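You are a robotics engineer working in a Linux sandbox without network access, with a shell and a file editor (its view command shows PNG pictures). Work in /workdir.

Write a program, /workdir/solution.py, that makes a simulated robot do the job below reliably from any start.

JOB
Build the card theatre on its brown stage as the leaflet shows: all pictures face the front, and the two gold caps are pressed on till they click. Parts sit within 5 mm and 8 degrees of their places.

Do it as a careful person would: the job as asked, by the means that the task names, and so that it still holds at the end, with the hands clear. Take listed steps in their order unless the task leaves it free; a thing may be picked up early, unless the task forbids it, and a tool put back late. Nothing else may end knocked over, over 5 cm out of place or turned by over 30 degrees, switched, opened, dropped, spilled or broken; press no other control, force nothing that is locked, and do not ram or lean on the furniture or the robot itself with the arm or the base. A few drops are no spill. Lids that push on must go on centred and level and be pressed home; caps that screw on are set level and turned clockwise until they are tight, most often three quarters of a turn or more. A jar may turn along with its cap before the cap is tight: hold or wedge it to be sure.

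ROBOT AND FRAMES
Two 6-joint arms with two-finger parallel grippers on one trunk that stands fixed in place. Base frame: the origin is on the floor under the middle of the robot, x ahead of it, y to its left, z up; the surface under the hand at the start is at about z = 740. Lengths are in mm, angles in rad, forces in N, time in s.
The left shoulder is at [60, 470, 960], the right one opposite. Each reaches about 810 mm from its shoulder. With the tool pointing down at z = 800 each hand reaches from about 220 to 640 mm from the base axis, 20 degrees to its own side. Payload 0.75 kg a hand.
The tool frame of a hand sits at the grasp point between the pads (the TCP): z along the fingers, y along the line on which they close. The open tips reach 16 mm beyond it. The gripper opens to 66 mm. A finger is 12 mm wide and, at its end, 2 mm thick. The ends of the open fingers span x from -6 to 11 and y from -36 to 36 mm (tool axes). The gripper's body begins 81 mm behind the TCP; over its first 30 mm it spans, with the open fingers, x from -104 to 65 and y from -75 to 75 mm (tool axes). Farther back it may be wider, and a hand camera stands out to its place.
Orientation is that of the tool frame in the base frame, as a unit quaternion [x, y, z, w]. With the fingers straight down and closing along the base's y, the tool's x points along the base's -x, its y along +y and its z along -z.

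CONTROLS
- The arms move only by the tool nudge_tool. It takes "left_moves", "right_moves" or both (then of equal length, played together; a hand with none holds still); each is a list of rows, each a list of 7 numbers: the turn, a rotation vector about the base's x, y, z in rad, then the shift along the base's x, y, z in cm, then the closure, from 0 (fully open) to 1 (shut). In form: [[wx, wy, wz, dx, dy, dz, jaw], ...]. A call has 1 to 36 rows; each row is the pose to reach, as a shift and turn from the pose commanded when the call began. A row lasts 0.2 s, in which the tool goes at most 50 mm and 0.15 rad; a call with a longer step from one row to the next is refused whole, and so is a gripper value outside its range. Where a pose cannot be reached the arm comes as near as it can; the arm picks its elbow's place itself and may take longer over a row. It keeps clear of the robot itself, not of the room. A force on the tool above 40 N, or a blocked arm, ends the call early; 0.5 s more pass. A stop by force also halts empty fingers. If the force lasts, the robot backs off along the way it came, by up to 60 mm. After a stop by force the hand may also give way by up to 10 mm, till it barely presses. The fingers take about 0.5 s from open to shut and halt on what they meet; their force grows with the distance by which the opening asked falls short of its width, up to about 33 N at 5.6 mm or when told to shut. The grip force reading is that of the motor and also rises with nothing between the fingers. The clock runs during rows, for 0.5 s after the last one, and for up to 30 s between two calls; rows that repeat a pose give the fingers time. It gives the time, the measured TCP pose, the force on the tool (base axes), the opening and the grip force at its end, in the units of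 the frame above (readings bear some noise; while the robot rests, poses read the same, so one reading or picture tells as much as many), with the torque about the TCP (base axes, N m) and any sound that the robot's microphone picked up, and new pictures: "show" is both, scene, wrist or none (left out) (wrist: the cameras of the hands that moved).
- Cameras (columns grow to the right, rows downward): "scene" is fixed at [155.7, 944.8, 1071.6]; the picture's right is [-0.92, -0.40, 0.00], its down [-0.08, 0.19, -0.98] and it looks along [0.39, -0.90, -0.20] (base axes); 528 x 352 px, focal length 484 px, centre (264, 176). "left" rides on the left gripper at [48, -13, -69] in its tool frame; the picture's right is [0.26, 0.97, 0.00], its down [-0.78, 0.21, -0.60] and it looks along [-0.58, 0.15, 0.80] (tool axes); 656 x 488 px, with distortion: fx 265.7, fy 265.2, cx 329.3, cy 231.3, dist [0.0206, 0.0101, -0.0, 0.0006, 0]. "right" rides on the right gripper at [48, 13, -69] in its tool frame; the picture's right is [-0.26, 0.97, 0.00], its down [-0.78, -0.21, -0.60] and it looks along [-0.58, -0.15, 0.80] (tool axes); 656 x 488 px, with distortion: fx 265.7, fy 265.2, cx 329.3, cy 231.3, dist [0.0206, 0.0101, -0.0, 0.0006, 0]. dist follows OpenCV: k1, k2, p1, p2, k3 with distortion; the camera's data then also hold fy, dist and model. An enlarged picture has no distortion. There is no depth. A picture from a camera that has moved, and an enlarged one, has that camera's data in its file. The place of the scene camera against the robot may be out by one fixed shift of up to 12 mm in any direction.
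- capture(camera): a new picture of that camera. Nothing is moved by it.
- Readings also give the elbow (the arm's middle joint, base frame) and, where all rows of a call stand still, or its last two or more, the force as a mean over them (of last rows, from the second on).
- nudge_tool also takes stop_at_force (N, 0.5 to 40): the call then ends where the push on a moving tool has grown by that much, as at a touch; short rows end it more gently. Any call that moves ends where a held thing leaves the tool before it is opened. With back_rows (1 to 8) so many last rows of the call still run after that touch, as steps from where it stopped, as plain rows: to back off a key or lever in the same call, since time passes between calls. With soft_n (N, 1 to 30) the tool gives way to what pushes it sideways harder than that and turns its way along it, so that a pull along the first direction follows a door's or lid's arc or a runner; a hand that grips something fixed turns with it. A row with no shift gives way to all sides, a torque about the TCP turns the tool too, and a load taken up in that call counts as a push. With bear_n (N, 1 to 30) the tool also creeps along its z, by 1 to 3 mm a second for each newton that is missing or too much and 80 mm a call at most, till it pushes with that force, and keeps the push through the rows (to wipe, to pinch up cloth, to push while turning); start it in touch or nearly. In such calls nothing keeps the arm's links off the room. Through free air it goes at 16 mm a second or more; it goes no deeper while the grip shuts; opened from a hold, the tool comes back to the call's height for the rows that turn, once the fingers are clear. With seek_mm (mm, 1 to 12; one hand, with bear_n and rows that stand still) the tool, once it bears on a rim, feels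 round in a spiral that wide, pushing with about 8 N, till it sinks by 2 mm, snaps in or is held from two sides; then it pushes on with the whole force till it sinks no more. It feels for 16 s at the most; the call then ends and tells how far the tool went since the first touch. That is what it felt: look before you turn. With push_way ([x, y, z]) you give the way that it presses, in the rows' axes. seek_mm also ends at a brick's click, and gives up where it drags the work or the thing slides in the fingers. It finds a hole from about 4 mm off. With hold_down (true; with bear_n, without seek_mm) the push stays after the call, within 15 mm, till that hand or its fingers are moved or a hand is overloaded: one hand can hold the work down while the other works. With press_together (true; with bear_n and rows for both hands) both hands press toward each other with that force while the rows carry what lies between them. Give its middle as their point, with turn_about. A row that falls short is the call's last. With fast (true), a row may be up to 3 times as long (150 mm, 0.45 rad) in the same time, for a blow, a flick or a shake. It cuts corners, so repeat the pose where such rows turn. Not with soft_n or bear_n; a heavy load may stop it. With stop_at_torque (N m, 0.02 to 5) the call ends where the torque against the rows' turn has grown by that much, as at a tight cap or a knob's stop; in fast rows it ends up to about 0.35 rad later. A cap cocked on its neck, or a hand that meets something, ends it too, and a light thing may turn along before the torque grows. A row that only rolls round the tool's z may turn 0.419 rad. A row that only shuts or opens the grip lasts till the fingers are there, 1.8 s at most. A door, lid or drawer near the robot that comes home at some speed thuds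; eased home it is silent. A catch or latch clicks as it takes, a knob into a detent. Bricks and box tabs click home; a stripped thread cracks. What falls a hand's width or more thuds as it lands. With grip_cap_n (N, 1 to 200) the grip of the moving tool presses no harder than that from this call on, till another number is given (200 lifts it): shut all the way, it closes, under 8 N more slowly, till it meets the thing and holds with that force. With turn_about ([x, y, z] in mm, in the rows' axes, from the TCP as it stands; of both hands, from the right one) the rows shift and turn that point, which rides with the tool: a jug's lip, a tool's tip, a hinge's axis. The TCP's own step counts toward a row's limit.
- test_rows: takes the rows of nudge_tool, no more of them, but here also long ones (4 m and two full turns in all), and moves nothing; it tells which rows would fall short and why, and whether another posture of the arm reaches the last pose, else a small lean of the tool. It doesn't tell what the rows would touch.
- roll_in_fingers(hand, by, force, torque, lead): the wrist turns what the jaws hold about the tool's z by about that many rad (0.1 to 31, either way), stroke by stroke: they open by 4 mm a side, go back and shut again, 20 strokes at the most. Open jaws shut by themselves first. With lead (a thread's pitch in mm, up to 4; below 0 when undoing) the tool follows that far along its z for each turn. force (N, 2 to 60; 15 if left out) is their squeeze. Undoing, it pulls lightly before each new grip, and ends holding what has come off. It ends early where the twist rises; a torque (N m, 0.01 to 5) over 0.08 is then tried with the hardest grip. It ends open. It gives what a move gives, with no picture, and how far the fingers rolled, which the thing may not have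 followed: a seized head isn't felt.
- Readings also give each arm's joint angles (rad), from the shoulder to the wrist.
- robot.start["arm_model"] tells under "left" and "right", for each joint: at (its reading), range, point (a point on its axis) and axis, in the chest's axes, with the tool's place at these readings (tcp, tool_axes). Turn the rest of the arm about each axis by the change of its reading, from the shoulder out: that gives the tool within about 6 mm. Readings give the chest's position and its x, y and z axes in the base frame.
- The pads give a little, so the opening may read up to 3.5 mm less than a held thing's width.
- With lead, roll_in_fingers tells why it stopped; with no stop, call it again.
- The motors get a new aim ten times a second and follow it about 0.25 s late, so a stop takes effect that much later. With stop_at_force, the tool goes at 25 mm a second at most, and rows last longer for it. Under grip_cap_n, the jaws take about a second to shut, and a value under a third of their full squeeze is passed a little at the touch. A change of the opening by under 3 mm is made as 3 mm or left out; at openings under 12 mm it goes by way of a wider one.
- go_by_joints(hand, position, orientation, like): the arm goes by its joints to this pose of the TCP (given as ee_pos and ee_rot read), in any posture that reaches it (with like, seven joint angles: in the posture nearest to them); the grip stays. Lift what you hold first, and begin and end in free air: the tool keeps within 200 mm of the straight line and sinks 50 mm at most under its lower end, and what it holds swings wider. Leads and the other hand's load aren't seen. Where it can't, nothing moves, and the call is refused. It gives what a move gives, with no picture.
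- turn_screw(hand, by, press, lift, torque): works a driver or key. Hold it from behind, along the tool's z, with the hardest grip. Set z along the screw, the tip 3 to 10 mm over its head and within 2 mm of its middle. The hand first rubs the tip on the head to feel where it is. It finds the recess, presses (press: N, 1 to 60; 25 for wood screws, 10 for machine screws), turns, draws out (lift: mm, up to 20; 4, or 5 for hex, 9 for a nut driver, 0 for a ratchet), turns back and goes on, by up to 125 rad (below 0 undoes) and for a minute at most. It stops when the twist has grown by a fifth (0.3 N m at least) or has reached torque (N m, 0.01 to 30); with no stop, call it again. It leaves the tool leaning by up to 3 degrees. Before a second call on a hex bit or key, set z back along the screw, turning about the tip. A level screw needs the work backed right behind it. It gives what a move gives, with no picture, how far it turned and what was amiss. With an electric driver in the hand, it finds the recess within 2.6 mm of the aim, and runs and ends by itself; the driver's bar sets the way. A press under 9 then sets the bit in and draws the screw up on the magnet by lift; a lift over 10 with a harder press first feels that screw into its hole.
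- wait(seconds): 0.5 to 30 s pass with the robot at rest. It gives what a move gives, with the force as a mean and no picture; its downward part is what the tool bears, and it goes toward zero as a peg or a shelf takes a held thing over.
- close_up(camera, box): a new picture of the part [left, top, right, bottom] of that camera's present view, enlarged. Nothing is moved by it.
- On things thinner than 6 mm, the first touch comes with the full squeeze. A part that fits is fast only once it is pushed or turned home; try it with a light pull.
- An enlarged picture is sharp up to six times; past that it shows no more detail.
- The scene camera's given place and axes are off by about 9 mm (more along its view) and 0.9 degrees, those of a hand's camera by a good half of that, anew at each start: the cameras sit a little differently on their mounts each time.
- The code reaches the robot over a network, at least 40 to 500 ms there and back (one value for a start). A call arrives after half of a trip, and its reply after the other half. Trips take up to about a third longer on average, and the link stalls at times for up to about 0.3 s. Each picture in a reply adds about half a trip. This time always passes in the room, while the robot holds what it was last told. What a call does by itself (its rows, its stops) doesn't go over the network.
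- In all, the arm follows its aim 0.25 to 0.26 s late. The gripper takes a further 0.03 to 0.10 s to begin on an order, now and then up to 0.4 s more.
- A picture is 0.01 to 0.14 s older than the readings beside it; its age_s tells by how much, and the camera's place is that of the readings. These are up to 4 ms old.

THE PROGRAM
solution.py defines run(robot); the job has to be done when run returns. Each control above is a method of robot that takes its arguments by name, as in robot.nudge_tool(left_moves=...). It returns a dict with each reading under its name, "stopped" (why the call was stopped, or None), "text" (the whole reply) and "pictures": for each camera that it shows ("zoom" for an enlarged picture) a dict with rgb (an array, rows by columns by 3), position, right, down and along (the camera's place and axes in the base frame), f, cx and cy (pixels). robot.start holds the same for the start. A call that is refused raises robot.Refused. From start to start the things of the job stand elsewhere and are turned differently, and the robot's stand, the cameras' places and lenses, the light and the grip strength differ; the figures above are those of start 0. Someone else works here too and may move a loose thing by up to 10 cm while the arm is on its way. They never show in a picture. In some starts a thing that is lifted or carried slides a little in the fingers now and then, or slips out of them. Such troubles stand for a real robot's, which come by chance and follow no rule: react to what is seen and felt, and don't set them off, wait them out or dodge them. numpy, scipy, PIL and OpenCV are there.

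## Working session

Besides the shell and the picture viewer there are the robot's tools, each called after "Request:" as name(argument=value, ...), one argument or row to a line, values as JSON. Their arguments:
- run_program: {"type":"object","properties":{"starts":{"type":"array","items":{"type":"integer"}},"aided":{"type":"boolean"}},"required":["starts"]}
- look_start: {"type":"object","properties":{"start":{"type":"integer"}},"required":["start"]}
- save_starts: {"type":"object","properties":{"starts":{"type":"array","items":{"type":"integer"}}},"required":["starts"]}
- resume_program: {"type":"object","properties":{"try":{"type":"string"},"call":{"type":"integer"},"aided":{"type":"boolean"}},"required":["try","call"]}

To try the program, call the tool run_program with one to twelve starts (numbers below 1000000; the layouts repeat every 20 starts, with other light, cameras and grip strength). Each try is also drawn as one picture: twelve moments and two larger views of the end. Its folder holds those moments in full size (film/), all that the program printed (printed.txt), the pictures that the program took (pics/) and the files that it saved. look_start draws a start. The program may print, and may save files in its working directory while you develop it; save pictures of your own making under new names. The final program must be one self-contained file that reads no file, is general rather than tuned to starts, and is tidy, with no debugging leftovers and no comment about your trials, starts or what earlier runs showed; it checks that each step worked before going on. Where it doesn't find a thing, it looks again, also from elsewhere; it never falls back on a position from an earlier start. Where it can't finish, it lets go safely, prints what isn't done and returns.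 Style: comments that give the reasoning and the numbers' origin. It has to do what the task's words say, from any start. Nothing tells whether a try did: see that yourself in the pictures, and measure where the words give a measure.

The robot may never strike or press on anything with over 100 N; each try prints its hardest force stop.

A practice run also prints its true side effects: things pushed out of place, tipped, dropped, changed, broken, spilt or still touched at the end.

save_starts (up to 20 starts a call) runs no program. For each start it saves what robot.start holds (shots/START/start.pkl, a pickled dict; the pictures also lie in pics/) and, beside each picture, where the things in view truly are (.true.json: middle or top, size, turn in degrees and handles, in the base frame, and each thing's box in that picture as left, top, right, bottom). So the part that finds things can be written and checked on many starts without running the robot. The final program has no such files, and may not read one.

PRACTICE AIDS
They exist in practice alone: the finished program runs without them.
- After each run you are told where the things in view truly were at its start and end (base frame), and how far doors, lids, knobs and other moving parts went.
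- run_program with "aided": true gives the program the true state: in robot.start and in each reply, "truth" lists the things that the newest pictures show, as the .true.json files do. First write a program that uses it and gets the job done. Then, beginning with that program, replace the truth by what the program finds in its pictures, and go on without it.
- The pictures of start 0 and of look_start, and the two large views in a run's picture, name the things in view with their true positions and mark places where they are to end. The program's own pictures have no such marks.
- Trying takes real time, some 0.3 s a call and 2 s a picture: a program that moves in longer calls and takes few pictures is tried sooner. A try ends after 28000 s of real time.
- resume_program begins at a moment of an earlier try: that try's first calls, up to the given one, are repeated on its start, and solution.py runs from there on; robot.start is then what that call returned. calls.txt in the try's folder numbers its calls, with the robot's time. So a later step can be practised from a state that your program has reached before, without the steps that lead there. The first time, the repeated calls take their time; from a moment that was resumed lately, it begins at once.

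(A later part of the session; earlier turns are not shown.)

```bash
cd /workdir && cat src/25_parts.py
```

```text
# ----------------------------------------------------------------------------------------------
# The parts. A card's frame has the origin in the middle of its lower edge and the kit's axes when
# the card stands upright with its picture to the front. Outlines are (to the right, up) in mm.
# ----------------------------------------------------------------------------------------------

def oval(u, v, half_width, half_height=None, corners=16, phase=0.0):
    a = 2 * np.pi * (np.arange(corners) + phase) / corners
    return np.c_[u + half_width * np.cos(a), v + (half_height or half_width) * np.sin(a)]


def mirrored(*right_half, u=0.0):
    """The outline whose right half is given from the bottom up."""
    half = np.array(right_half, float)
    return np.r_[half, (half * [-1, 1])[half[:, 0] > 0][::-1]] + [u, 0]


def notch(u, top, depth, mouth=4):
    """A V-mouthed notch in a top edge, from right to left."""
    side = [(4.6, top), (1.3, top - mouth), (1.3, top - depth)]
    return [(u + du, v) for du, v in side] + [(u - du, v) for du, v in side[::-1]]


def heel(u):
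    """The chamfered lower right corner of a card."""
    return [(u - 2, 0), (u, 3)]


class Part:
    """pose: where it was last seen, in the kit's frame; goal: its place; entry: how far it sinks in there.

    ends: the two ends of the edge that it rests on; play: how far off they may be, across and along that edge,
    when it is lowered (about half of what its place's bevels take in); sway: how far that place has shifted
    toward the back because the walls lean.
    """
    pose, built, sway, free_lean, bevel, slotted = None, False, 0.0, np.pi / 2, 1.5, False
    leeway = (3.5, 3.5, 2.5)
    # Up to this lean a card goes all the way into its slot.
    UPRIGHT = 3 * DEG

    def __init__(self, name, goal, entry, ends):
        self.name, self.goal, self.on_stage, self.entry = name, goal, goal, entry
        self.ends = np.array([ends, np.multiply(ends, [1, -1, 1])], float)
        self.seat = self.ends.mean(0)

    def above_goal(self, height, lean=0.0):
        """Its pose with the seat that high above the mouth of its place, leaning toward its picture's side."""
        return shifted(self.goal, (self.sway, 0, self.entry + height)) @ turn_about(self.seat, -lean * EY)

    def sinks(self, lean):
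        """How deep it is lowered before it is let go. Below its bevel, a slot is 0.6 mm wider than a card."""
        return min(self.entry - 1.5, self.bevel + 0.6 / max(lean, 1e-3))

    def between_fingers(self, T):
        """The pose in the tool frame that shut fingers give it, if they found it at T."""
        return shifted(T, -apply(T, self.middle)[1] * EY)

    def off_mouth(self, T):
        """For both ends at the pose T: how far across, along and above the mouth of its place they are."""
        return apply(inv(self.above_goal(0)) @ T, self.ends) - self.ends

    def in_place(self, T):
        """The job allows 5 mm and 8 degrees; the rest is a margin for the error of a fit."""
        off = apply(T, self.middle) - apply(self.goal, self.middle)
        return (np.abs(off) < self.leeway).all() and np.linalg.norm(step_between(self.goal, T)[3:]) < 7 * DEG


class Card(Part):
    """A 2 mm card, given as coloured polygons (counter-clockwise) that are painted in their order."""
    PIXELS_PER_MM = 4
    thickness, opening, most_lean, play, slotted = 2.0, 15.0, 40 * DEG, (0.9, 1.5), True

    def __init__(self, name, goal, entry, shapes, ends=None):
        shapes = [(colour, np.asarray(outline, float)) for colour, outline in shapes]
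        corners = np.concatenate([outline for _, outline in shapes])
        self.low, self.high = corners.min(0) - 30, corners.max(0) + 30
        self.middle = np.array([0, 0, corners[:, 1].max() / 2])
        self.foot = np.abs(corners[corners[:, 1] < 8, 0]).max()
        super().__init__(name, goal, entry, ends or (0, self.foot - 2, 0))
        layers = np.zeros(self._cell(self.high)[::-1] + 1, np.uint8)
        for i, (_, outline) in enumerate(shapes):
            cv2.fillPoly(layers, [self._cell(outline).astype(np.int32)], i + 1)
        self.field = (ndimage.distance_transform_edt(layers == 0) - ndimage.distance_transform_edt(layers))
        self.field /= self.PIXELS_PER_MM
        colours = np.array([[np.nan] * 3] + [colour for colour, _ in shapes])
        lines = []
        for colour, outline in shapes:
            outline = np.c_[-np.ones(len(outline)), -outline[:, 0], outline[:, 1]]
            for a, b in zip(outline, np.roll(outline, -1, 0)):
                lines.append(Edges.line(a, b, unit(np.cross(b - a, EX)), colour, spacing=1.2, trim=0.4))
        edges = Edges(lines)
        inner, edges.outer = (colours[self._look_up(layers, edges.point + s * edges.inward)] for s in (0.55, -0.55))
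        self.front = edges.pick((inner == edges.inner).all(1) & (inner != edges.outer).any(1))
        self.rim = self.front.pick(np.isnan(self.front.outer[:, 0]))
        self.points = self.rim.point[np.unique(self.rim.point // 6, axis=0, return_index=True)[1]] * [0, 1, 1]
        self.radius = np.linalg.norm(self.points - self.middle, axis=1).max()

    def _cell(self, flat):
        return np.round((np.clip(flat, self.low, self.high) - self.low) * self.PIXELS_PER_MM).astype(int)

    def _look_up(self, table, points):
        cell = self._cell(points[..., 1:] * [-1, 1])
        return table[cell[..., 1], cell[..., 0]]

    def outside(self, points):
        """How far outside the outline points lie, seen from the front; below 0 inside."""
        flat = points[..., 1:] * [-1, 1]
        return self._look_up(self.field, points) + np.linalg.norm(flat - np.clip(flat, self.low, self.high), axis=-1)

    def distance(self, points):
        return np.hypot(np.maximum(self.outside(points), 0), np.maximum(np.abs(points[..., 0]) - 1, 0))

    def between_fingers(self, T):
        sine = np.cross(T[:3, 0], EY) * np.sign(T[1, 0])
        return super().between_fingers(turn_about(PINCH, unit(sine) * np.arcsin(np.linalg.norm(sine))) @ T)

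    def hides(self, eye, points):
        hidden = np.zeros(len(points), bool)
        for x in (-2, 0, 2):
            share = (x - points[:, 0]) / (eye[0] - points[:, 0] + 1e-9)
            hidden |= (share > 0) & (share < 1) & (self.outside(points + share[:, None] * (eye - points)) < 1.5)
        return hidden

    def edges(self, eye):
        edges = self.front.pick(unit(eye - self.front.point)[:, 0] < -0.04)
        # The cut edge is pale. Where it shows beside a pale picture, the outline is that of the card's back.
        merged = np.isnan(edges.outer[:, 0]) & (edges.inner[:, 1] > 200) & (edges.inner[:, 0] > edges.inner[:, 2])
        edges.point[merged & (((eye - edges.point) * edges.inward).sum(1) < 0), 0] = 1
        return edges

    def spare(self, pinch):
        """How far, up to 20 mm, it can slide before it leaves the fingers: straight down, or swung under them."""
        ways = np.array([EZ, unit(pinch - self.middle)])
        gone = (self.outside(pinch + np.arange(1.5, 21)[:, None, None] * ways) > 1.5).any(1)
        return np.r_[gone, True].argmax()

    def grips(self, sign):
        """Tool poses in the card's frame that pinch it flat, with the camera on the lower side, and their costs."""
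        depths = np.arange(-150.0, 150)
        # The part of the fingers that presses, with a margin for missing the aim.
        pad = np.array([(x, 0, z) for x in (-7, -4, 0, 4, 7) for z in (2, -1, -4, -7, -10)])
        for tilt in np.arange(0, 81, 8) * DEG:
            R = rot(-sign * tilt * EX) @ rot_z(-sign * 90 * DEG) @ FINGERS_DOWN
            for aside in np.arange(-120, 121, 3 if self.radius < 60 else 6):
                line = self.middle + aside * R[:, 0] + depths[:, None] * R[:, 2]
                inside = np.flatnonzero(self.outside(line) < 0)
                for pinch in line[inside[0] + np.array([7, 10, 13, 17, 22, 28])] if len(inside) else ():
                    bare = (self.outside(pinch + pad @ R.T) > 0).mean()
                    # Far from the middle, friction in a slot would turn the card in the fingers.
                    if bare < 0.4 and pinch[2] > 8:
                        yield (pose(pinch - R @ PINCH, R),
                               3 * bare + 0.5 * (pinch[1] / 50) ** 2 + ((20 - self.spare(pinch)) / 8) ** 2)


class Wall(Card):
    """A card that carries the roof. Walls and roof may sway until they are straightened at the end."""
    leeway = (10, 3.5, 2.5)
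    # How far its slot lets its notches sway to either side.
    SWAY = 6.5


class RoofCard(Card):
    play, bevel, slotted, leeway = (1.5, 1.5), 4.0, False, Wall.leeway


class Rail(RoofCard):
    most_lean = Part.UPRIGHT


class Bunting(RoofCard):
    """It hangs by its ears, so it rights itself."""
    most_lean = 22 * DEG


class Cap(Part):
    """A domed cap; its frame has the origin in the middle of its open end."""
    # Its colour at the outline, where the gold mirrors the surroundings.
    GOLD = (150, 115, 50)
    # Radius and height along its side.
    PROFILE = np.array([(9, 0), (9, 4), (9, 8), (9, 11), (7.6, 14.5), (5, 17), (0, 18)], float)
    middle, radius, foot, thickness = np.array([0, 0, 9.0]), 13.0, 4.0, 18.0
    opening, most_lean, play = 36.0, 0.0, (0.6, 0.6)
    points = np.r_[np.c_[oval(0, 0, 9), np.zeros(16)], [(0, 0, 18)]]

    def distance(self, points):
        return np.hypot(np.maximum(np.hypot(points[..., 0], points[..., 1]) - 9, 0),
                        np.maximum(np.abs(points[..., 2] - 9) - 9, 0))

    def hides(self, eye, points):
        way = unit(eye - points)
        along = np.maximum(((self.middle - points) * way).sum(1), 0)
        return np.linalg.norm(points + along[:, None] * way - self.middle, axis=1) < self.radius

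    def edges(self, eye):
        """Its outline as seen from the eye: the convex hull of rings round it."""
        rings = np.concatenate([np.c_[oval(0, 0, r, corners=48), np.full(48, z)] for r, z in self.PROFILE])
        sight = unit(self.middle - eye)
        across = np.linalg.svd(sight[None])[2][1:]
        flat = (rings - eye) @ across.T / ((rings - eye) @ sight)[:, None]
        hull = rings[cv2.convexHull(1000 * flat.astype(np.float32), returnPoints=False).ravel()]
        lines = []
        for a, b in zip(hull, np.roll(hull, -1, 0)):
            inward = np.cross(b - a, unit(a - eye))
            if np.linalg.norm(inward) > 0.3:
                lines.append(Edges.line(a, b, unit(inward) * np.sign(inward @ (self.middle - a)), self.GOLD,
                                        spacing=1.0, trim=0))
        return Edges(lines)

    def grips(self, sign):
        for turn in np.arange(-45, 91, 15) * DEG:
            for tilt in np.arange(0, 49, 4) * DEG:
                R = rot_z(-sign * turn) @ rot_y(-tilt) @ FINGERS_DOWN
                yield pose(9 * EZ - R @ (PINCH - 4 * EZ), R), 0.3 * abs(turn - 15 * DEG)


SLOT_DEPTH, NOTCH_DEPTH, EAR_NOTCH, WALL_HEIGHT, RAIL_HEIGHT, EAR_HEIGHT = 14.0, 9.0, 7.0, 135.0, 27.0, 24.0
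# From the roof's middle to the walls and to the rails.
WALL_X, RAIL_Y = 63.0, 78.0


def waves(colour, count, top):
    middles = 20 * np.arange(count)[::-1] - 10 * (count - 1)
    crest = ((10, -5.6), (8, -2.7), (3.1, -0.5), (-3.1, -0.5), (-8, -2.7))
    outline = mirrored(*heel(10 * count), *[(u + du, top + dv) for u in middles for du, dv in crest if u + du >= 0])
    foam = mirrored((0, -5.4), (4, -5.8), (7.9, -7.8), (7, -5.6), (4, -3.8), (0, -3.2))
    return [(colour, outline)] + [((225, 235, 230), foam + (u, top)) for u in middles]


def duck():
    outline = [(-10, 3), (-8, 0), *heel(10), (10, 29.3), (15.8, 34.6), (15.8, 41), (13.2, 43.8), (15.7, 44.7),
               (19.1, 49), (19.1, 54.5), (15.7, 59), (10.6, 60.6), (5.6, 59), (2.4, 54.5), (2.4, 48.3), (0, 48.7),
               (-10, 46.8), (-13.6, 43.7), (-22, 50), (-16, 38), (-16, 34.6), (-10, 29.3)]
    return [((240, 185, 30), outline), ((245, 120, 35), [(19.1, 48.5), (26.5, 49.8), (19.1, 54)]),
            ((205, 140, 20), oval(-2, 38, 9, 5))]


def frog():
    green = (70, 135, 50)
    return ([(green, mirrored(*heel(8), (8, 28.4), (14.2, 34.5), (14.2, 42), (9, 47.5), (0, 50.2))),
             ((175, 200, 120), oval(0, 34, 7, 5))]
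            + [(colour, oval(u, 50.2, r, corners=n, phase=0.5)) for u in (-7, 7)
               for colour, r, n in ((green, 5, 8), ((215, 215, 200), 3.6, 16), ((35, 32, 25), 1.8, 12))])


def boat():
    return [((210, 208, 192), mirrored(*heel(14), (14, 49.5), (0, 74))),
            ((190, 50, 40), mirrored((14, 36), (24, 49.5)))]


def reeds():
    stalks = ((-11, 68.7), (0, 60.7), (11, 53))
    outline = [(-17, 3), (-15, 0), *heel(17), (17, 50), (15, 59), (11, 63.5), (7, 59), (5.5, 50), (4, 67), (0, 71.3),
               (-4, 67), (-5.5, 53), (-7, 75), (-11, 79.3), (-15, 75), (-17, 52)]
    return ([((75, 140, 55), outline)] + [((50, 80, 35), mirrored((0.7, 14), (0.7, v), u=u)) for u, v in stalks]
            + [((125, 80, 45), oval(u, v, 3, 8)) for u, v in stalks])


def tree(crown, dots):
    return ([((135, 85, 48), mirrored(*heel(11), (11, 60))), (crown, oval(0, 74, 22, corners=12, phase=0.5)),
             (crown, mirrored((0, 51), (6, 51.8), (11, 53.8), (11, 60)))]
            + [(dots, oval(u, v, 2.9)) for u, v in oval(0, 74, 13, corners=6, phase=0.287)])


def backdrop():
    top = [(100, WALL_HEIGHT)] + notch(RAIL_Y, WALL_HEIGHT, NOTCH_DEPTH)
    return [((185, 220, 238), mirrored((100, 40), *top)),
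            ((120, 185, 70), [(-100, 40), (100, 40), (100, 55), (80, 59.6), (60, 61), (40, 59.6), (22, 56), (11, 52),
                              (0, 58.7), (-25, 66.8), (-50, 69.4), (-75, 66.8), (-100, 58.7)]),
            ((60, 135, 190), mirrored(*heel(80), (80, 15.3), (100, 15.3), (100, 40)))]


def arch():
    return ([((225, 55, 45), mirrored((0, 100), (40, 100), (65, 70), (65, 3), (67, 0), *heel(95), (95, 15.3),
                                      (100, 15.3), (100, WALL_HEIGHT), *notch(RAIL_Y, WALL_HEIGHT, NOTCH_DEPTH))),
             ((250, 200, 70), mirrored((100, 108), (100, 111)))]
            + [((250, 200, 70), oval(u, 120, 3)) for u in range(-60, 61, 15)])


def rail():
    under = [(u, -v) for u, v in notch(WALL_X, 0, NOTCH_DEPTH, 5)[::-1]]
    return [((125, 82, 48), mirrored(*under, (78, 0), (78, RAIL_HEIGHT), *notch(21, RAIL_HEIGHT, EAR_NOTCH)))]


def bunting(colour, flags):
    return ([(colour, mirrored(*heel(75), (75, EAR_HEIGHT), (90, EAR_HEIGHT), (90, 38)))]
            + [(flags, mirrored((0, 4), (7, 22), u=u)) for u in range(-63, 64, 18)])


def leaflet():
    """The parts in the order of the leaflet's steps, with their places."""
    floor = STAGE_TOP - SLOT_DEPTH
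    rails = floor + WALL_HEIGHT - 2 * NOTCH_DEPTH

    def slotted(name, row, y, shapes, kind=Card):
        return kind(name, pose((STAGE_ROWS[row], y, floor)), SLOT_DEPTH, shapes)

    def hung(name, row, shapes):
        goal = pose((STAGE_ROWS[row], 0, rails + RAIL_HEIGHT - EAR_NOTCH - EAR_HEIGHT))
        return Bunting(name, goal, EAR_NOTCH, shapes, (0, RAIL_Y, EAR_HEIGHT))

    def roof(name, s):
        goal = pose((STAGE_ROWS[3], s * RAIL_Y, rails), rot_z(s * 90 * DEG))
        return Rail(name, goal, 2 * NOTCH_DEPTH, rail(), (0, WALL_X, 0))

    def cap(name, s):
        return Cap(name, pose((PEG[0], s * PEG[1], APRON_TOP)), PEG[2] - APRON_TOP, (0, 0, 0))

    return [cap("right cap", -1), cap("left cap", 1),
            slotted("blue waves", 1, 0, waves((50, 110, 190), 5, 30)),
            slotted("teal waves", 4, 0, waves((50, 160, 140), 4, 38)),
            slotted("boat", 5, -8, boat()), slotted("frog", 2, -30, frog()), slotted("duck", 2, 22, duck()),
            slotted("left reeds", 3, 58, reeds()), slotted("right reeds", 3, -58, reeds()),
            slotted("autumn tree", 5, -58, tree((245, 125, 40), (220, 55, 45))),
            slotted("blossom tree", 5, 50, tree((245, 160, 185), (250, 250, 245))),
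            slotted("backdrop", 6, 0, backdrop(), Wall), slotted("arch", 0, 0, arch(), Wall),
            roof("right rail", -1), roof("left rail", 1),
            hung("purple bunting", 4, bunting((140, 80, 155), (235, 170, 30))),
            hung("cream bunting", 2, bunting((235, 220, 165), (205, 50, 40)))]
```

```bash
cd /workdir && cat src/50_scene.py
```

```text
# ----------------------------------------------------------------------------------------------
# The scene: where everything is, what is in the way, and how to look at it
# ----------------------------------------------------------------------------------------------

class Scene:
    # Space to keep out of, as blocks: the leaflet behind the board and whatever stands beside it.
    AROUND = [(215, 600, -260, 260, 290), (-400, 600, 440, 900, 75), (-400, 600, -900, -440, 75)]
    # The deck that carries the arms, in the base frame.
    DECK = (-400, 190, -700, 700, 835)
    # A card leans by up to 3 degrees in its slot.
    SLOT_LEANS = np.linspace(-2.5, 2.5, 5) * DEG

    def __init__(self, robot):
        self.robot, self.parts, self.rng = robot, leaflet(), np.random.default_rng(0)
        self.calibration = Calibration()
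        self.hands = [Hand(robot, side, self.calibration) for side in ("left", "right")]
        self.hands[0].other, self.hands[1].other = self.hands[::-1]
        self.stage, self.surveyed, self.retrying = np.eye(4), False, False

    def whim(self):
        """0 at first, then a random number up to 1, so that a new attempt doesn't repeat the one that failed."""
        return self.rng.random() * self.retrying

    def whereabouts(self, but=None):
        """The parts that have been found, with their present poses."""
        held = {hand.load: hand.tool @ hand.grip for hand in self.hands if hand.load}
        return [(part, held.get(part, part.pose)) for part in self.parts if part.pose is not None and part is not but]

    # ---- room to move

    def clearance(self, balls, but=None):
        def to_blocks(points, blocks):
            b = np.array(blocks, float)[:, None]
            beyond = np.maximum(np.maximum(b[..., 0:4:2] - points[:, :2], points[:, :2] - b[..., 1:4:2]), 0)
            return np.sqrt((beyond ** 2).sum(2) + np.maximum(points[:, 2] - b[..., 4], 0) ** 2).min(0)

        unseen = [] if self.surveyed else [(*rack[:4], WALL_HEIGHT + 5) for rack in RACKS]
        points = balls[:, :3]
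        room = np.minimum(to_blocks(points, BLOCKS + self.AROUND + unseen), points[:, 2])
        room = np.minimum(room, to_blocks(apply(self.calibration.kit_pose(), points), [self.DECK]))
        least = (room - balls[:, 3]).min()
        for part, T in self.whereabouts(but):
            least = min(least, (part.distance(apply(inv(T), points)) - balls[:, 3]).min())
        return least

    def room(self, hand, T, other):
        """The least distance from a hand and its load, at the pose T, to anything else."""
        balls = hand.balls(T, hand.laden_body())
        return min(self.clearance(balls, hand.load), gap_between(balls, other) - 15) if hand.at_ease(T) else -99

    def clear_above(self, hand, T, room):
        """The lowest pose above T that has this much room."""
        other = hand.other.balls()
        for up in range(0, 240, 4):
            above = hand.drawn_in(shifted(T, up * EZ))
            if self.room(hand, above, other) >= room:
                return above
        raise Setback(f"the {hand.side} hand has no room")

    def free_lean(self, part):
        """How far a card can lean over its slot before it lies on those in front of it, when they have given way."""
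        least = np.pi / 2
        for card in self.parts:
            if part.slotted and card.slotted and card.built and card.goal[0, 3] < part.goal[0, 3] - 10:
                points = apply(inv(part.above_goal(0)) @ card.goal @ pose(rotation=rot_y(self.SLOT_LEANS[0])), card.points)
                x, _, z = points[part.outside(points) < 0].T
                least = np.arctan2(-x - card.thickness - 1.5, z).min(initial=least)
        return least

    def travel(self, hand, goal):
        """Go to a pose. Where there is no way, first the other hand and then this one stands aside."""
        for first in (None, hand.other, hand):
            if first:
                self.stand_aside(first)
            rows = self.route(hand, goal)
            if rows:
                return hand.move(rows)
        raise Setback(f"the {hand.side} hand has no free way")

    def stand_aside(self, hand):
        aside = pose((350, 380 * hand.sign, 1080), rot_z(-hand.sign * 45 * DEG) @ FINGERS_DOWN)
        hand.move(self.route(hand, inv(self.calibration.kit_pose()) @ aside))

    def make_way(self, hand, T):
        """Get the other hand away from a pose and from the space above it."""
        if any(gap_between(hand.balls(shifted(T, shift), hand.laden_body()), hand.other.balls()) < 40
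               for shift in ((0, 0, 0), (-35, 0, 50), (-15, 0, 110))):
            self.stand_aside(hand.other)

    def route(self, hand, goal, margin=16):
        """Poses along the shortest of some detours, upward and toward the robot, that has room all along."""
        start, room = hand.tool, functools.partial(self.room, hand, other=hand.other.balls())
        ends, best = [(start[:3, 3], room(start)), (goal[:3, 3], room(goal))], (-0.5, [], [])
        top = max(start[2, 3], goal[2, 3])
        detours = [(up, back) for up in (0, 20, 45, 75, 110, 150) for back in (0, 40, 100, 180)]
        for detour in [None] + sorted(detours, key=lambda d: d[0] + 0.6 * d[1]):
            corners = [start, goal]
            if detour:
                corners[1:1] = [shifted(T, (top + detour[0] - T[2, 3]) * EZ) for T in corners]
                middle = moved(corners[1], step_between(corners[1], corners[2]) / 2)
                corners.insert(2, shifted(middle, -detour[1] * EX))
            path = [hand.drawn_in(T) for A, B in zip(corners, corners[1:]) for T in line_to(A, B, 9, 0.04)]
            rooms, spare = [], 0
            for T in path:
                rooms.append(room(T))
                # Near the ends there can be no more room than the ends have.
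                need = min([margin] + [r - 1.5 + 0.15 * np.linalg.norm(T[:3, 3] - p) for p, r in ends])
                spare = min(spare, (rooms[-1] - need) / (abs(need) + 4))
                if spare <= best[0]:
                    break
            if spare > best[0]:
                best = spare, path, rooms
            if spare == 0:
                break
        _, path, rooms = best
        # The arm cuts corners by about one row's length, so rows are short where room is scarce.
        rows, i = [], -1
        while i < len(path) - 1:
            i = min(i + int(np.clip(min(rooms[max(i - 1, 0):i + 6]) / 11, 1, 3)), len(path) - 1)
            rows.append(path[i])
        return rows

    # ---- looking

    def hidden(self, hand, eye, points, but=None, other=None):
        """Which points this hand's camera can't see from the eye."""
        hidden = behind_blocks(eye, points) | behind_balls(eye, points, hand.other.balls() if other is None else other)
        for part, T in self.whereabouts(but):
            hidden |= part.hides(apply(inv(T), eye), apply(inv(T), points))
        return hidden

    def picture(self, hand, points=None):
        """A new picture, enlarged to these points if given."""
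        if points is None:
            view = hand.view = View(self.robot.capture(camera=hand.side)["pictures"][hand.side])
        else:
            at, size = hand.view.project(apply(inv(hand.tool @ hand.mount), points)), hand.view.size
            half = size * np.clip(((np.ptp(at, axis=0) + 40) / size).max(), 0.25, 0.8) / 2
            middle = np.clip((at.min(0) + at.max(0)) / 2, half, size - half)
            box = np.r_[middle - half, middle + half].astype(int).tolist()
            view = View(self.robot.close_up(camera=hand.side, box=box)["pictures"]["zoom"])
        view.mask_fingers(hand.mount, hand.gap)
        view.place, view.hand = hand.tool @ hand.mount, hand
        return view

    def look(self, hand, points=None):
        hand.rest_a_moment()
        view = self.picture(hand, points)
        self.locate(hand, view)
        return view

    def kit_sights(self, hand, view, T):
        """The kit's edges that a view can show, if the kit is at about this pose in the camera's frame."""
        edges = copy.copy(KIT_EDGES)
        edges.point = np.where(ON_STAGE[:, None], apply(self.stage, edges.point), edges.point)
        edges = edges.pick(view.shows(view.project(apply(T, edges.point)), -60))
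        return [(view, np.eye(4), edges.pick(~self.hidden(hand, inv(T)[:3, 3], edges.point)))]

    def fit_kit(self, hand, view, T):
        """Fit the kit with no help from the readings. Its many parallel lines trap a fit, so that is shaken loose."""
        spread, fits = np.array([5, 5, 8, 0.02, 0.02, 0.02]), []
        for shake in [0] + [1] * 15:
            start = T @ moved(np.eye(4), shake * spread * self.rng.standard_normal(6))
            fits.append(Fit(self.kit_sights(hand, view, start), start, np.diag(0.1 / spread ** 2), (12, 6, 3, 1.5)))
            T = max(fits, key=Fit.worth).pose
        return max(fits, key=Fit.worth)

    def locate(self, hand, view, start=None):
        """Find the camera's pose from the kit's edges, and learn from it. Returns whether that worked."""
        c = self.calibration
        guess = inv(hand.true_pose(c.state) @ hand.mount)
        H = np.array([step_between(guess, inv(hand.true_pose(c.state + 1e-5 * e) @ hand.mount)) / 1e-5
                      for e in np.eye(len(c.state))]).T
        rest = H[:, hand.own][:, 6:] * c.REST
        expected = H @ c.covariance @ H.T + rest @ rest.T
        firmness = np.linalg.inv(expected)
        start = inv(view.place) if start is None else start
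        sights = self.kit_sights(hand, view, start)
        fit = Fit(sights, guess, firmness, (6, 3, 1.5), start)
        for _ in range(12):
            if fit.share > 0.7 or fit.expected < 60:
                break
            start = moved(guess, np.linalg.cholesky(expected) @ self.rng.standard_normal(6))
            other = Fit(sights, guess, firmness, (12, 6, 3, 1.5), start)
            fit = other if other.found * other.share > 1.25 * fit.found * fit.share else fit
        step = step_between(guess, fit.pose)
        if fit.share < 0.55 or fit.found < 60 or step @ firmness @ step > 100:
            return False
        gain = c.covariance @ H.T @ firmness
        c.state = c.state + gain @ step
        c.covariance = c.covariance - gain @ (expected - np.linalg.inv(fit.firmness)) @ gain.T
        view.place, model = inv(fit.pose), hand.true_pose(c.state)
        hand.rest, hand.rest_at = step_between(model, view.place @ inv(hand.mount)), model[:3, 3]
        return True

    def track_stage(self, view):
        """Between its cleats the stage can shift by a millimetre and turn by 3 degrees, more than a slot forgives."""
        seen = ~self.hidden(view.hand, view.place[:3, 3], KIT_EDGES.point)
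        board = Fit([(view, view.place, KIT_EDGES.pick(seen & ~ON_STAGE))], np.eye(4),
                    firmness_about(np.eye(4), view.place, (1, 1, 1), (0.3, 0.3, 0.3)), (6, 3, 1.5))
        sights = [(view, inv(board.pose) @ view.place, KIT_EDGES.pick(seen & ON_STAGE))]
        firmness = firmness_about(self.stage, self.stage, (0.3, 0.3, 0.001), (0.001, 0.001, 0.2))
        stage = Fit(sights, self.stage, firmness, (3, 1.5))
        for turn in np.arange(-4, 4.1, 0.8) * DEG if stage.share < 0.75 else ():
            other = Fit(sights, turn_about(np.mean(CLEATS[2][:2]) * EX, turn * EZ), firmness / 9, (6, 3, 1.5))
            stage = other if other.share > stage.share + 0.1 else stage
        if board.found > 120 and board.share > 0.5 and stage.found > 100 and stage.share > 0.5:
            self.stage = stage.pose
            for part in self.parts:
                part.goal = self.stage @ part.on_stage

    def sights(self, part, T, views):
        """The part's edges that each view can show, if it is at about this pose."""
        sights = []
        for view in views:
            eye = view.place[:3, 3]
            edges = part.edges(apply(inv(T), eye))
            sights.append((view, view.place, edges.pick(~self.hidden(view.hand, eye, apply(T, edges.point), part))))
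        return sights

    @staticmethod
    def facing(hand, target, azimuth, elevation, distance):
        """The tool pose whose camera has a target in the free part of its picture, just beside the fingers' ends."""
        sight = rot_z(azimuth) @ rot_y(elevation) @ EX
        R = rot_z(azimuth) @ rot_y(elevation + 17 * DEG - 90 * DEG) @ FINGERS_DOWN
        return pose(target - distance * sight - R @ hand.mount[:3, 3], R)

    def free_for(self, hand, T, others):
        """Whether a hand can look from a pose. A wrist that bends upward would have to flip on the way there."""
        balls, q = hand.balls(T, hand.body(OPENING)), hand.joints_for(T)
        return (hand.at_ease(T) and abs(q[3]) < 1.3 + 0.4 * (q[4] > 0.7) and q[4] > 0.3
                and hand.stretch(T) < hand.STRETCH - 10 and self.clearance(balls) > 18
                and all(gap_between(balls, other) > 40 for other in others))

    def viewpoint(self, hand, part, T, others):
        """From where this hand sees most of a part at the pose T, while the other one is at others[0]."""
        front = np.arctan2(T[1, 0], T[0, 0]) if isinstance(part, Card) else 0
        best = (0, None)
        for azimuth in -hand.sign * np.arange(0, 76, 12.5) * DEG:
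            for elevation in np.array([22, 32, 42, 50, 58]) * DEG:
                for distance in (170, 210, 260, 320, 390):
                    tool = self.facing(hand, apply(T, part.middle), azimuth, elevation, distance)
                    if distance < 2.3 * part.radius or not self.free_for(hand, tool, others):
                        continue
                    eye = apply(tool, hand.mount[:3, 3])
                    seen = 1 - self.hidden(hand, eye, apply(T, part.points), part, others[0]).mean()
                    # From about 35 degrees aside, a card's shift and its lean both show.
                    slant = np.cos(1.6 * (abs(azimuth - front) - 33 * DEG)) * np.cos(elevation - 30 * DEG)
                    if isinstance(part, Card):
                        seen *= np.clip(-2.5 * unit(apply(inv(T), eye) - part.middle)[0], 0, 1) ** 2
                    worth = seen * slant / (distance + 150) * (1 + self.whim())
                    best = max(best, (worth, tool), key=lambda b: b[0])
                    break
        if best[1] is None:
            raise Setback(f"there is no view of the {part.name}")
        return best[1]

    # ---- finding things

    def find_kit(self):
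        """Look over the table from high up with both hands, and calibrate their cameras on the way."""
        for hand in self.hands:
            hand.set_aim()
        for ahead, turn in ((15, 30), (28, 15), (5, 45), (20, 0)):
            for hand in sorted(self.hands, key=lambda h: h.sign * h.pose[1, 3]):
                T = pose((310, 190 * hand.sign, 1070), rot_z(-hand.sign * turn * DEG) @ rot_y(-ahead * DEG) @ FINGERS_DOWN)
                hand.follow(line_to(hand.pose, T, 35, 0.12))
            if all([self.first_look(hand) for hand in self.hands]):
                return
        raise Setback("the theatre's board isn't to be seen")

    def first_look(self, hand):
        hand.rest_a_moment()
        picture = self.robot.capture(camera=hand.side)["pictures"][hand.side]
        mount, share = find_mount(picture, hand.gap, hand.mount)
        if share < 0.75:
            return False
        hand.mount, c = mount, self.calibration
        view = hand.view = View(picture)
        view.mask_fingers(mount, hand.gap)
        view.place = hand.tool @ mount
        first, to_camera = not c.state.any(), inv(hand.pose @ mount)
        rough = [inv(view.place)]
        if first:
            places = np.array([to_camera @ pose((x, y, MAT_HEIGHT), rot_z(a * DEG)) for x in range(330, 720, 15)
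                               for y in range(-270, 271, 15) for a in (-20, -10, 0, 10, 20)])
            score = likeness(view, colour_features(cv2.GaussianBlur(view.rgb, (0, 0), 4)), places)
            rough = places[np.argsort(-score)[:12:4]]
        for kit in rough:
            fit = self.fit_kit(hand, view, match_colours(view, kit, self.rng))
            if first:
                seen = inv(to_camera) @ fit.pose
                c.kit = pose((*seen[:2, 3], MAT_HEIGHT), rot_z(np.arctan2(seen[1, 0], seen[0, 0])))
            if fit.share > 0.68 and fit.found > 300 and self.locate(hand, view, fit.pose):
                return True
        return False

    def find_cards(self):
        """Look at each rack's front and rear rows, from more sides while cards are missing."""
        for ahead, azimuth, elevation in ((-75, 15, 50), (45, 20, 42), (-75, -15, 55), (45, -15, 50), (-60, 35, 45),
                                          (-60, 0, 62), (40, 0, 55)):
            for hand, rack in zip(self.hands, RACKS):
                target = np.array([ahead, np.mean(rack[2:4]), 40])
                stands = [self.facing(hand, target, hand.sign * azimuth * DEG, elevation * DEG, far) for far in (280, 230)]
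                stands = [T for T in stands if self.free_for(hand, T, [hand.other.balls()])]
                missing = [p for p in self.parts if isinstance(p, Card) and p.pose is None]
                if missing and stands:
                    self.travel(hand, stands[0])
                    view = self.look(hand)
                    # The low roof cards are half hidden by the others. Of two twins, a rack holds that of its side.
                    for card in sorted(missing, key=lambda p: (isinstance(p, RoofCard), -hand.sign * p.goal[1, 3])):
                        self.search_rack(card, rack, view)
        self.surveyed = True

    def search_rack(self, card, rack, view):
        floor = RACK_TOP - SLOT_DEPTH
        taken = [(T[0, 3], T[1, 3], part.foot) for part, T in self.whereabouts()]
        spots = [(x, y, floor) for x in RACK_ROWS for y in np.arange(rack[2] + card.foot, rack[3] - card.foot, 1.5)
                 if not any(abs(x - a) < 20 and abs(y - b) < card.foot + foot for a, b, foot in taken)]
        if spots:
            places = np.array([pose(spot, rot_y(lean)) for spot in spots for lean in self.SLOT_LEANS])
            score = evidence(view, card.front.pick(card.front.point[:, 2] > SLOT_DEPTH + 2), places, 1.6)
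            fit = self.best_fit(card, self.likeliest(card, places, score), [view], self.in_slot)
            if score.max() > 0.06 and fit.share > 0.45 and fit.found > 20:
                fit = self.fit_standing(card, fit.pose, [self.picture(view.hand, apply(fit.pose, card.points))])
                if fit.share > 0.65 and fit.found > 60:
                    card.pose = fit.pose

    @staticmethod
    def in_slot(T, mm=0.3):
        return firmness_about(T, T @ pose(6 * EZ), (mm, 2, mm), (0.3, 1.5, 0.3))

    @staticmethod
    def likeliest(part, poses, score):
        """A few of many poses that score high and lie apart; waves, flags and notches repeat, so one won't do."""
        some, score = [], score.copy()
        corners = np.array([(0, part.radius, 0, 1), (0, -part.radius, 2 * part.middle[2], 1)]).T
        while len(some) < 4 and score.max() > -1:
            some.append(poses[score.argmax()])
            score[np.linalg.norm((poses - some[-1]) @ corners, axis=1).max(1) < 6] = -1
        return some

    def best_fit(self, part, starts, views, firmness):
        return max((Fit(self.sights(part, T, views), T, firmness(T), (4, 2, 1.5)) for T in starts), key=Fit.worth)

    def fit_near(self, part, T, poses, views, firmness, blur=1.4):
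        """Fit a part that is at T or at one of many poses round it."""
        _, _, edges = self.sights(part, T, views[:1])[0]
        poses = np.array(poses)
        score = evidence(views[0], edges, poses, blur) if len(edges.point) else np.zeros(len(poses))
        return self.best_fit(part, [T] + self.likeliest(part, poses, score), views, firmness)

    def fit_standing(self, card, T, views):
        """Fit a card in its slot. Failing that, look along the slot, and allow for a camera that is some mm out."""
        poses = [T @ turn_about(6 * EZ, lean * EY) for lean in self.SLOT_LEANS + np.arctan2(T[2, 0], T[2, 2])]
        fit = self.best_fit(card, poses, views, self.in_slot)
        for shifts in (np.outer(np.arange(-60, 61, 1.5), EY), np.mgrid[-4:5:2, -6:7:2, -4:5:2].reshape(3, -1).T):
            if fit.share < 0.8 and not card.built:
                others = [shifted(P, shift) for P in poses for shift in shifts]
                other = self.fit_near(card, T, others, views, lambda P: self.in_slot(P, 1.5))
                fit = other if other.worth() > 1.2 * fit.worth() else fit
        return fit

    def fit_built(self, part, views):
        """Fit a part at or not quite down in its place; failing that, one that has also tipped over there."""
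        T, fits = part.above_goal(-part.entry), []
        sways = np.arange(-9, 10, 1.5) - part.sway if isinstance(part, RoofCard) else [0]
        mm = (2.5, 1, 2) if isinstance(part, Bunting) else (0.4, 2, 2)
        tipped = min(part.entry / part.ends[0, 1] / 2, 15 * DEG) * np.linspace(-1, 1, 21 if part.slotted else 9)
        for leans, rolls in ((np.arange(-4.5, 5, 1.5), [0]), (np.arange(-36 if part.slotted else -9, 10, 1.5), tipped)):
            turns = np.array([turn_about(part.seat, (roll, lean * DEG, 0)) for lean in leans for roll in rolls])
            poses = np.array([shifted(T, (x, 0, z)) for x in sways for z in np.arange(0, part.entry + 1, 2)])
            fits.append(self.fit_near(part, T, (poses[:, None] @ turns).reshape(-1, 4, 4), views,
                                      lambda T: firmness_about(T, T @ pose(part.seat), mm, (1.5, 1.5, 0.4))))
            if fits[-1].share > 0.7:
                break
        return max(fits, key=Fit.worth)

    def fit_held(self, hand, views):
        """Fit the part in a hand. It lies in the plane between the fingers, but may have slid and turned there."""
        part, pinch = hand.load, hand.tool @ pose(PINCH)
        T = hand.tool @ part.between_fingers(hand.grip)
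        lever = np.linalg.norm(apply(T, part.points) - pinch[:3, 3], axis=1).max()
        fits = []
        for mm, degrees, pitch in ((6, 12, 2), (21, 36, 3.5)):
            shifts, turns = np.arange(-mm, mm + 1, pitch), np.linspace(-1, 1, 2 * int(degrees * DEG * lever / pitch) + 3)
            poses = (pinch @ np.array([pose((x, 0, z)) for x in shifts for z in shifts])[:, None]
                     @ np.array([pose(rotation=rot_y(a * degrees * DEG)) for a in turns]) @ inv(pinch) @ T)
            fits.append(self.fit_near(part, T, poses.reshape(-1, 4, 4), views,
                                      lambda T: firmness_about(T, pinch, (3, 0.35, 3), (0.5, 3, 0.5)), 0.7 * pitch))
            if fits[-1].share > 0.75:
                break
        return max(fits, key=Fit.worth)

    def find_cap(self, cap):
        """Look over the board's front, from more places while no loose cap shows, and pick the nearest one."""
        cap.pose = None
        hands = sorted(self.hands, key=lambda hand: hand.stretch(cap.goal))
        for target in ((-110, 0.7 * cap.goal[1, 3], 0), (-110, 110, 0), (-110, -110, 0), (20, 0, 0)):
            for hand in hands:
                stands = [self.facing(hand, np.array(target), -hand.sign * azimuth * DEG, 60 * DEG, far)
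                          for azimuth in (15, 40) for far in (240, 300)]
                stands = [T for T in stands if self.free_for(hand, T, [hand.other.balls()])]
                if stands:
                    self.travel(hand, stands[0])
                    found = self.search_caps(self.look(hand))
                    if found:
                        cap.pose = min(found, key=lambda T: np.linalg.norm(T[:3, 3] - cap.goal[:3, 3]))
                        return

    def search_caps(self, view):
        """Poses of the loose caps that a view shows: gold spots that have a cap's outline."""
        x, y = np.meshgrid(np.arange(-260, 200, 2.0), np.arange(-260, 260, 2.0))
        ground = np.where(np.abs(x) < BOARD_DEPTH / 2, 0, -BOARD_THICKNESS)
        for x0, x1, y0, y1, top in BLOCKS:
            ground = np.where((x > x0) & (x < x1) & (y > y0) & (y < y1), top, ground)
        points = np.stack([x, y, ground + Cap.middle[2]], -1)
        at = view.pixels(points)
        r, g, b = np.moveaxis(view.sample(at), -1, 0)
        gold = np.clip((g - b) / (g + 20) - 0.3, 0, 0.3) * (r > g) * view.shows(at)
        score = ndimage.gaussian_filter(gold, 2.2) - ndimage.gaussian_filter(gold, 7)
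        peaks = np.argwhere((score == ndimage.maximum_filter(score, 9)) & (score > 0.04))
        found = []
        for i, j in sorted(peaks, key=lambda p: -score[tuple(p)])[:10]:
            if not any(part.hides(apply(inv(T), view.place[:3, 3]), apply(inv(T), points[i, j][None]))[0]
                       for part, T in self.whereabouts() if isinstance(part, Card) or part.built):
                fit = self.fit_cap(pose(points[i, j] - Cap.middle), [view])
                if fit.share > 0.65 and fit.found > 10:
                    found.append(fit.pose)
        return found

    def fit_cap(self, T, views, mm=(4, 4, 0.2)):
        firmness = firmness_about(T, T, mm, (0.2, 0.2, 0.01))
        sights = [(view, view.place, self.parts[0].edges(apply(inv(T), view.place[:3, 3]))) for view in views]
        return Fit(sights, T, firmness, (6, 3, 2))
```

```bash
cd /workdir && cat dev/p3.py && diff /tmp/src_064/25_parts.py src/25_parts.py; diff /tmp/src_064/55_plan.py src/55_plan.py | head -80
```

```text
exec(open('/workdir/dev/fake.py').read())
ALL=[(550,85),(450,-115),(600,-65),(600,35),(500,-115),(500,-15),(450,-65),(400,-65),(500,85),(550,-65),(550,35),(550,-15),(450,35),(400,-115)]
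def desc(h): return f"{h.hand.side[0]}t{np.degrees(np.arccos(-h.grip[2,2])):.0f}({h.pinch[1]:.0f},{h.pinch[2]:.0f})"+(f"d{h.part.spare(h.pinch)}" if isinstance(h.part,Card) else "")
for xy in eval(sys.argv[1]):
    sc=fake(xy,Job); out=[]
    for i,p in enumerate(sc.parts):
        if isinstance(p,RoofCard): p.sway=-5
        if len(sys.argv)<3 or i in eval(sys.argv[2]):
          try:
            hs=plan(sc,p); h=hs[0]; s=p.name[:3]+':'+'>'.join(map(desc,hs))+(f'a{h.askew/DEG:.0f}j{h.jamming():.2f}' if h.askew else '')+(f'L{hs[-1].lean/DEG:.0f}' if hs[-1].lean else '')
            st=h.hand.stretch(h.taking)
            out.append(s+(f's{st:.0f}' if st>594 else ''))
          except Setback as e: out.append(p.name+': NONE')
        p.pose=p.goal; p.built=True
    print(xy,' '.join(out),flush=True)
130a131,136
>     def spare(self, pinch):
>         """How far, up to 20 mm, it can slide before it leaves the fingers: straight down, or swung under them."""
>         ways = np.array([EZ, unit(pinch - self.middle)])
>         gone = (self.outside(pinch + np.arange(1.5, 21)[:, None, None] * ways) > 1.5).any(1)
>         return np.r_[gone, True].argmax()
> 
141c147
<                 for pinch in line[inside[0] + np.array([7, 11, 16, 23])] if len(inside) else ():
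---
>                 for pinch in line[inside[0] + np.array([7, 10, 13, 17, 22, 28])] if len(inside) else ():
144,145c150,152
<                     if bare < 0.4:
<                         yield pose(pinch - R @ PINCH, R), 3 * bare + 0.5 * (pinch[1] / 50) ** 2
---
>                     if bare < 0.4 and pinch[2] > 8:
>                         yield (pose(pinch - R @ PINCH, R),
>                                3 * bare + 0.5 * (pinch[1] / 50) ** 2 + ((20 - self.spare(pinch)) / 8) ** 2)
20a21
>     PASSING = 3.0
46a48,52
>     @property
>     def insecure(self):
>         """Whether the fingers have a card by its very edge, where the first touch would pull it out of them."""
>         return isinstance(self.part, Card) and self.part.spare(self.pinch) < 3
> 
70c76,77
<         return (max(12 - room, 0) / 9) ** 2 if room > 1.5 and self.hand.at_ease(T) else np.inf
---
>         cost = (max(12 - room, 0) / 9) ** 2 + (max(5 - room, 0) / 1.5) ** 2
>         return cost if room > 1.5 and self.hand.at_ease(T) else np.inf
73,74c80,81
<         if self.hand.load or self.hand.other.load:
<             return 0 if self.hand.load else np.inf
---
>         if self.hand.load:
>             return 0
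84c91
<         cost += 4 * max(self.lean - part.free_lean, 0) / DEG
---
>         cost += 4 * max(self.lean - part.free_lean, 0) / DEG + 25 * self.insecure
99a107
>     @functools.cached_property
103a112,116
>     def cost_to_pass(self, other):
>         """What it costs to go from this hold to one of the other hand."""
>         room = gap_between(self.covering, other.covering) if np.linalg.norm(self.pinch - other.pinch) > 8 else 0
>         return self.PASSING + (max(12 - room, 0) / 6) ** 2 if room > 5 else np.inf
> 
118c131
<     """The holds that bring a part to its place: one, or two if it is better passed to the other hand."""
---
>     """The holds that bring a part to its place: one, or more if it is better passed from hand to hand."""
120,121c133,134
<     holds = [[Hold(scene, hand, part, *grip) for grip in ([[inv(hand.grip)]] if hand.load else part.grips(hand.sign))]
<              for hand in scene.hands]
---
>     fresh = {hand: [Hold(scene, hand, part, *grip) for grip in part.grips(hand.sign)] for hand in scene.hands}
>     held = [Hold(scene, hand, part, inv(hand.grip)) for hand in scene.hands if hand.load]
123,126c136,138
<     held = next(((30, some[0]) for some in holds if some[0].hand.load), (np.inf, None))
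<     best, hold = next(by_cost(holds[0] + holds[1], Hold.cost_of_both), held)
<     way, passing = [hold], 3.0
<     for givers, takers in (holds, holds[::-1]) if isinstance(part, Card) else ():
---
>     best, first = next(by_cost(held or sum(fresh.values(), []), Hold.cost_of_both), (60, held and held[0]))
>     way = [first]
>     for hand in scene.hands if isinstance(part, Card) else ():
128,131c140,144
<         givers, takers = ([h for h in some if h.grip[2, 2] > -0.95] for some in (givers, takers))
<         givers = [(a, giver, giver.covering()) for a, giver in by_cost(givers, Hold.cost_to_take, best - passing)]
<         for b, taker in by_cost(takers, Hold.cost_to_place) if givers else ():
<             if passing + givers[0][0] + b >= best:
---
>         own, others = ([hold for hold in fresh[h] if hold.grip[2, 2] > -0.95] for h in (hand, hand.other))
>         givers = [hold for hold in held if hold.hand is hand] if held else own
>         givers = list(by_cost(givers, Hold.cost_to_take, best - Hold.PASSING))
>         for b, taker in by_cost(others, Hold.cost_to_place) if givers else ():
>             if givers[0][0] + Hold.PASSING + b >= best:
133,135c146,154
<             covered = taker.covering()
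<             for a, giver, balls in givers:
<                 if passing + a + b >= best:
---
>             for a, giver in givers:
>                 if a + Hold.PASSING + b < best and a + giver.cost_to_pass(taker) + b < best:
>                     best, way = a + giver.cost_to_pass(taker) + b, [giver, taker]
>         # For a hand to get a new hold on a card that it has, the other one keeps the card meanwhile.
>         if held and givers:
>             a, giver = givers[0]
>             keepers = [(a + giver.cost_to_pass(keeper) + keeper.cost, keeper) for keeper in others]
>             for b, taker in by_cost(own, Hold.cost_to_place):
>                 if a + 2 * Hold.PASSING + b >= best:
137,141c156,159
<                 room = gap_between(balls, covered) if np.linalg.norm(giver.pinch - taker.pinch) > 8 else 0
<                 cost = passing + a + b + (max(12 - room, 0) / 6) ** 2
<                 if room > 5 and cost < best:
<                     best, way = cost, [giver, taker]
```

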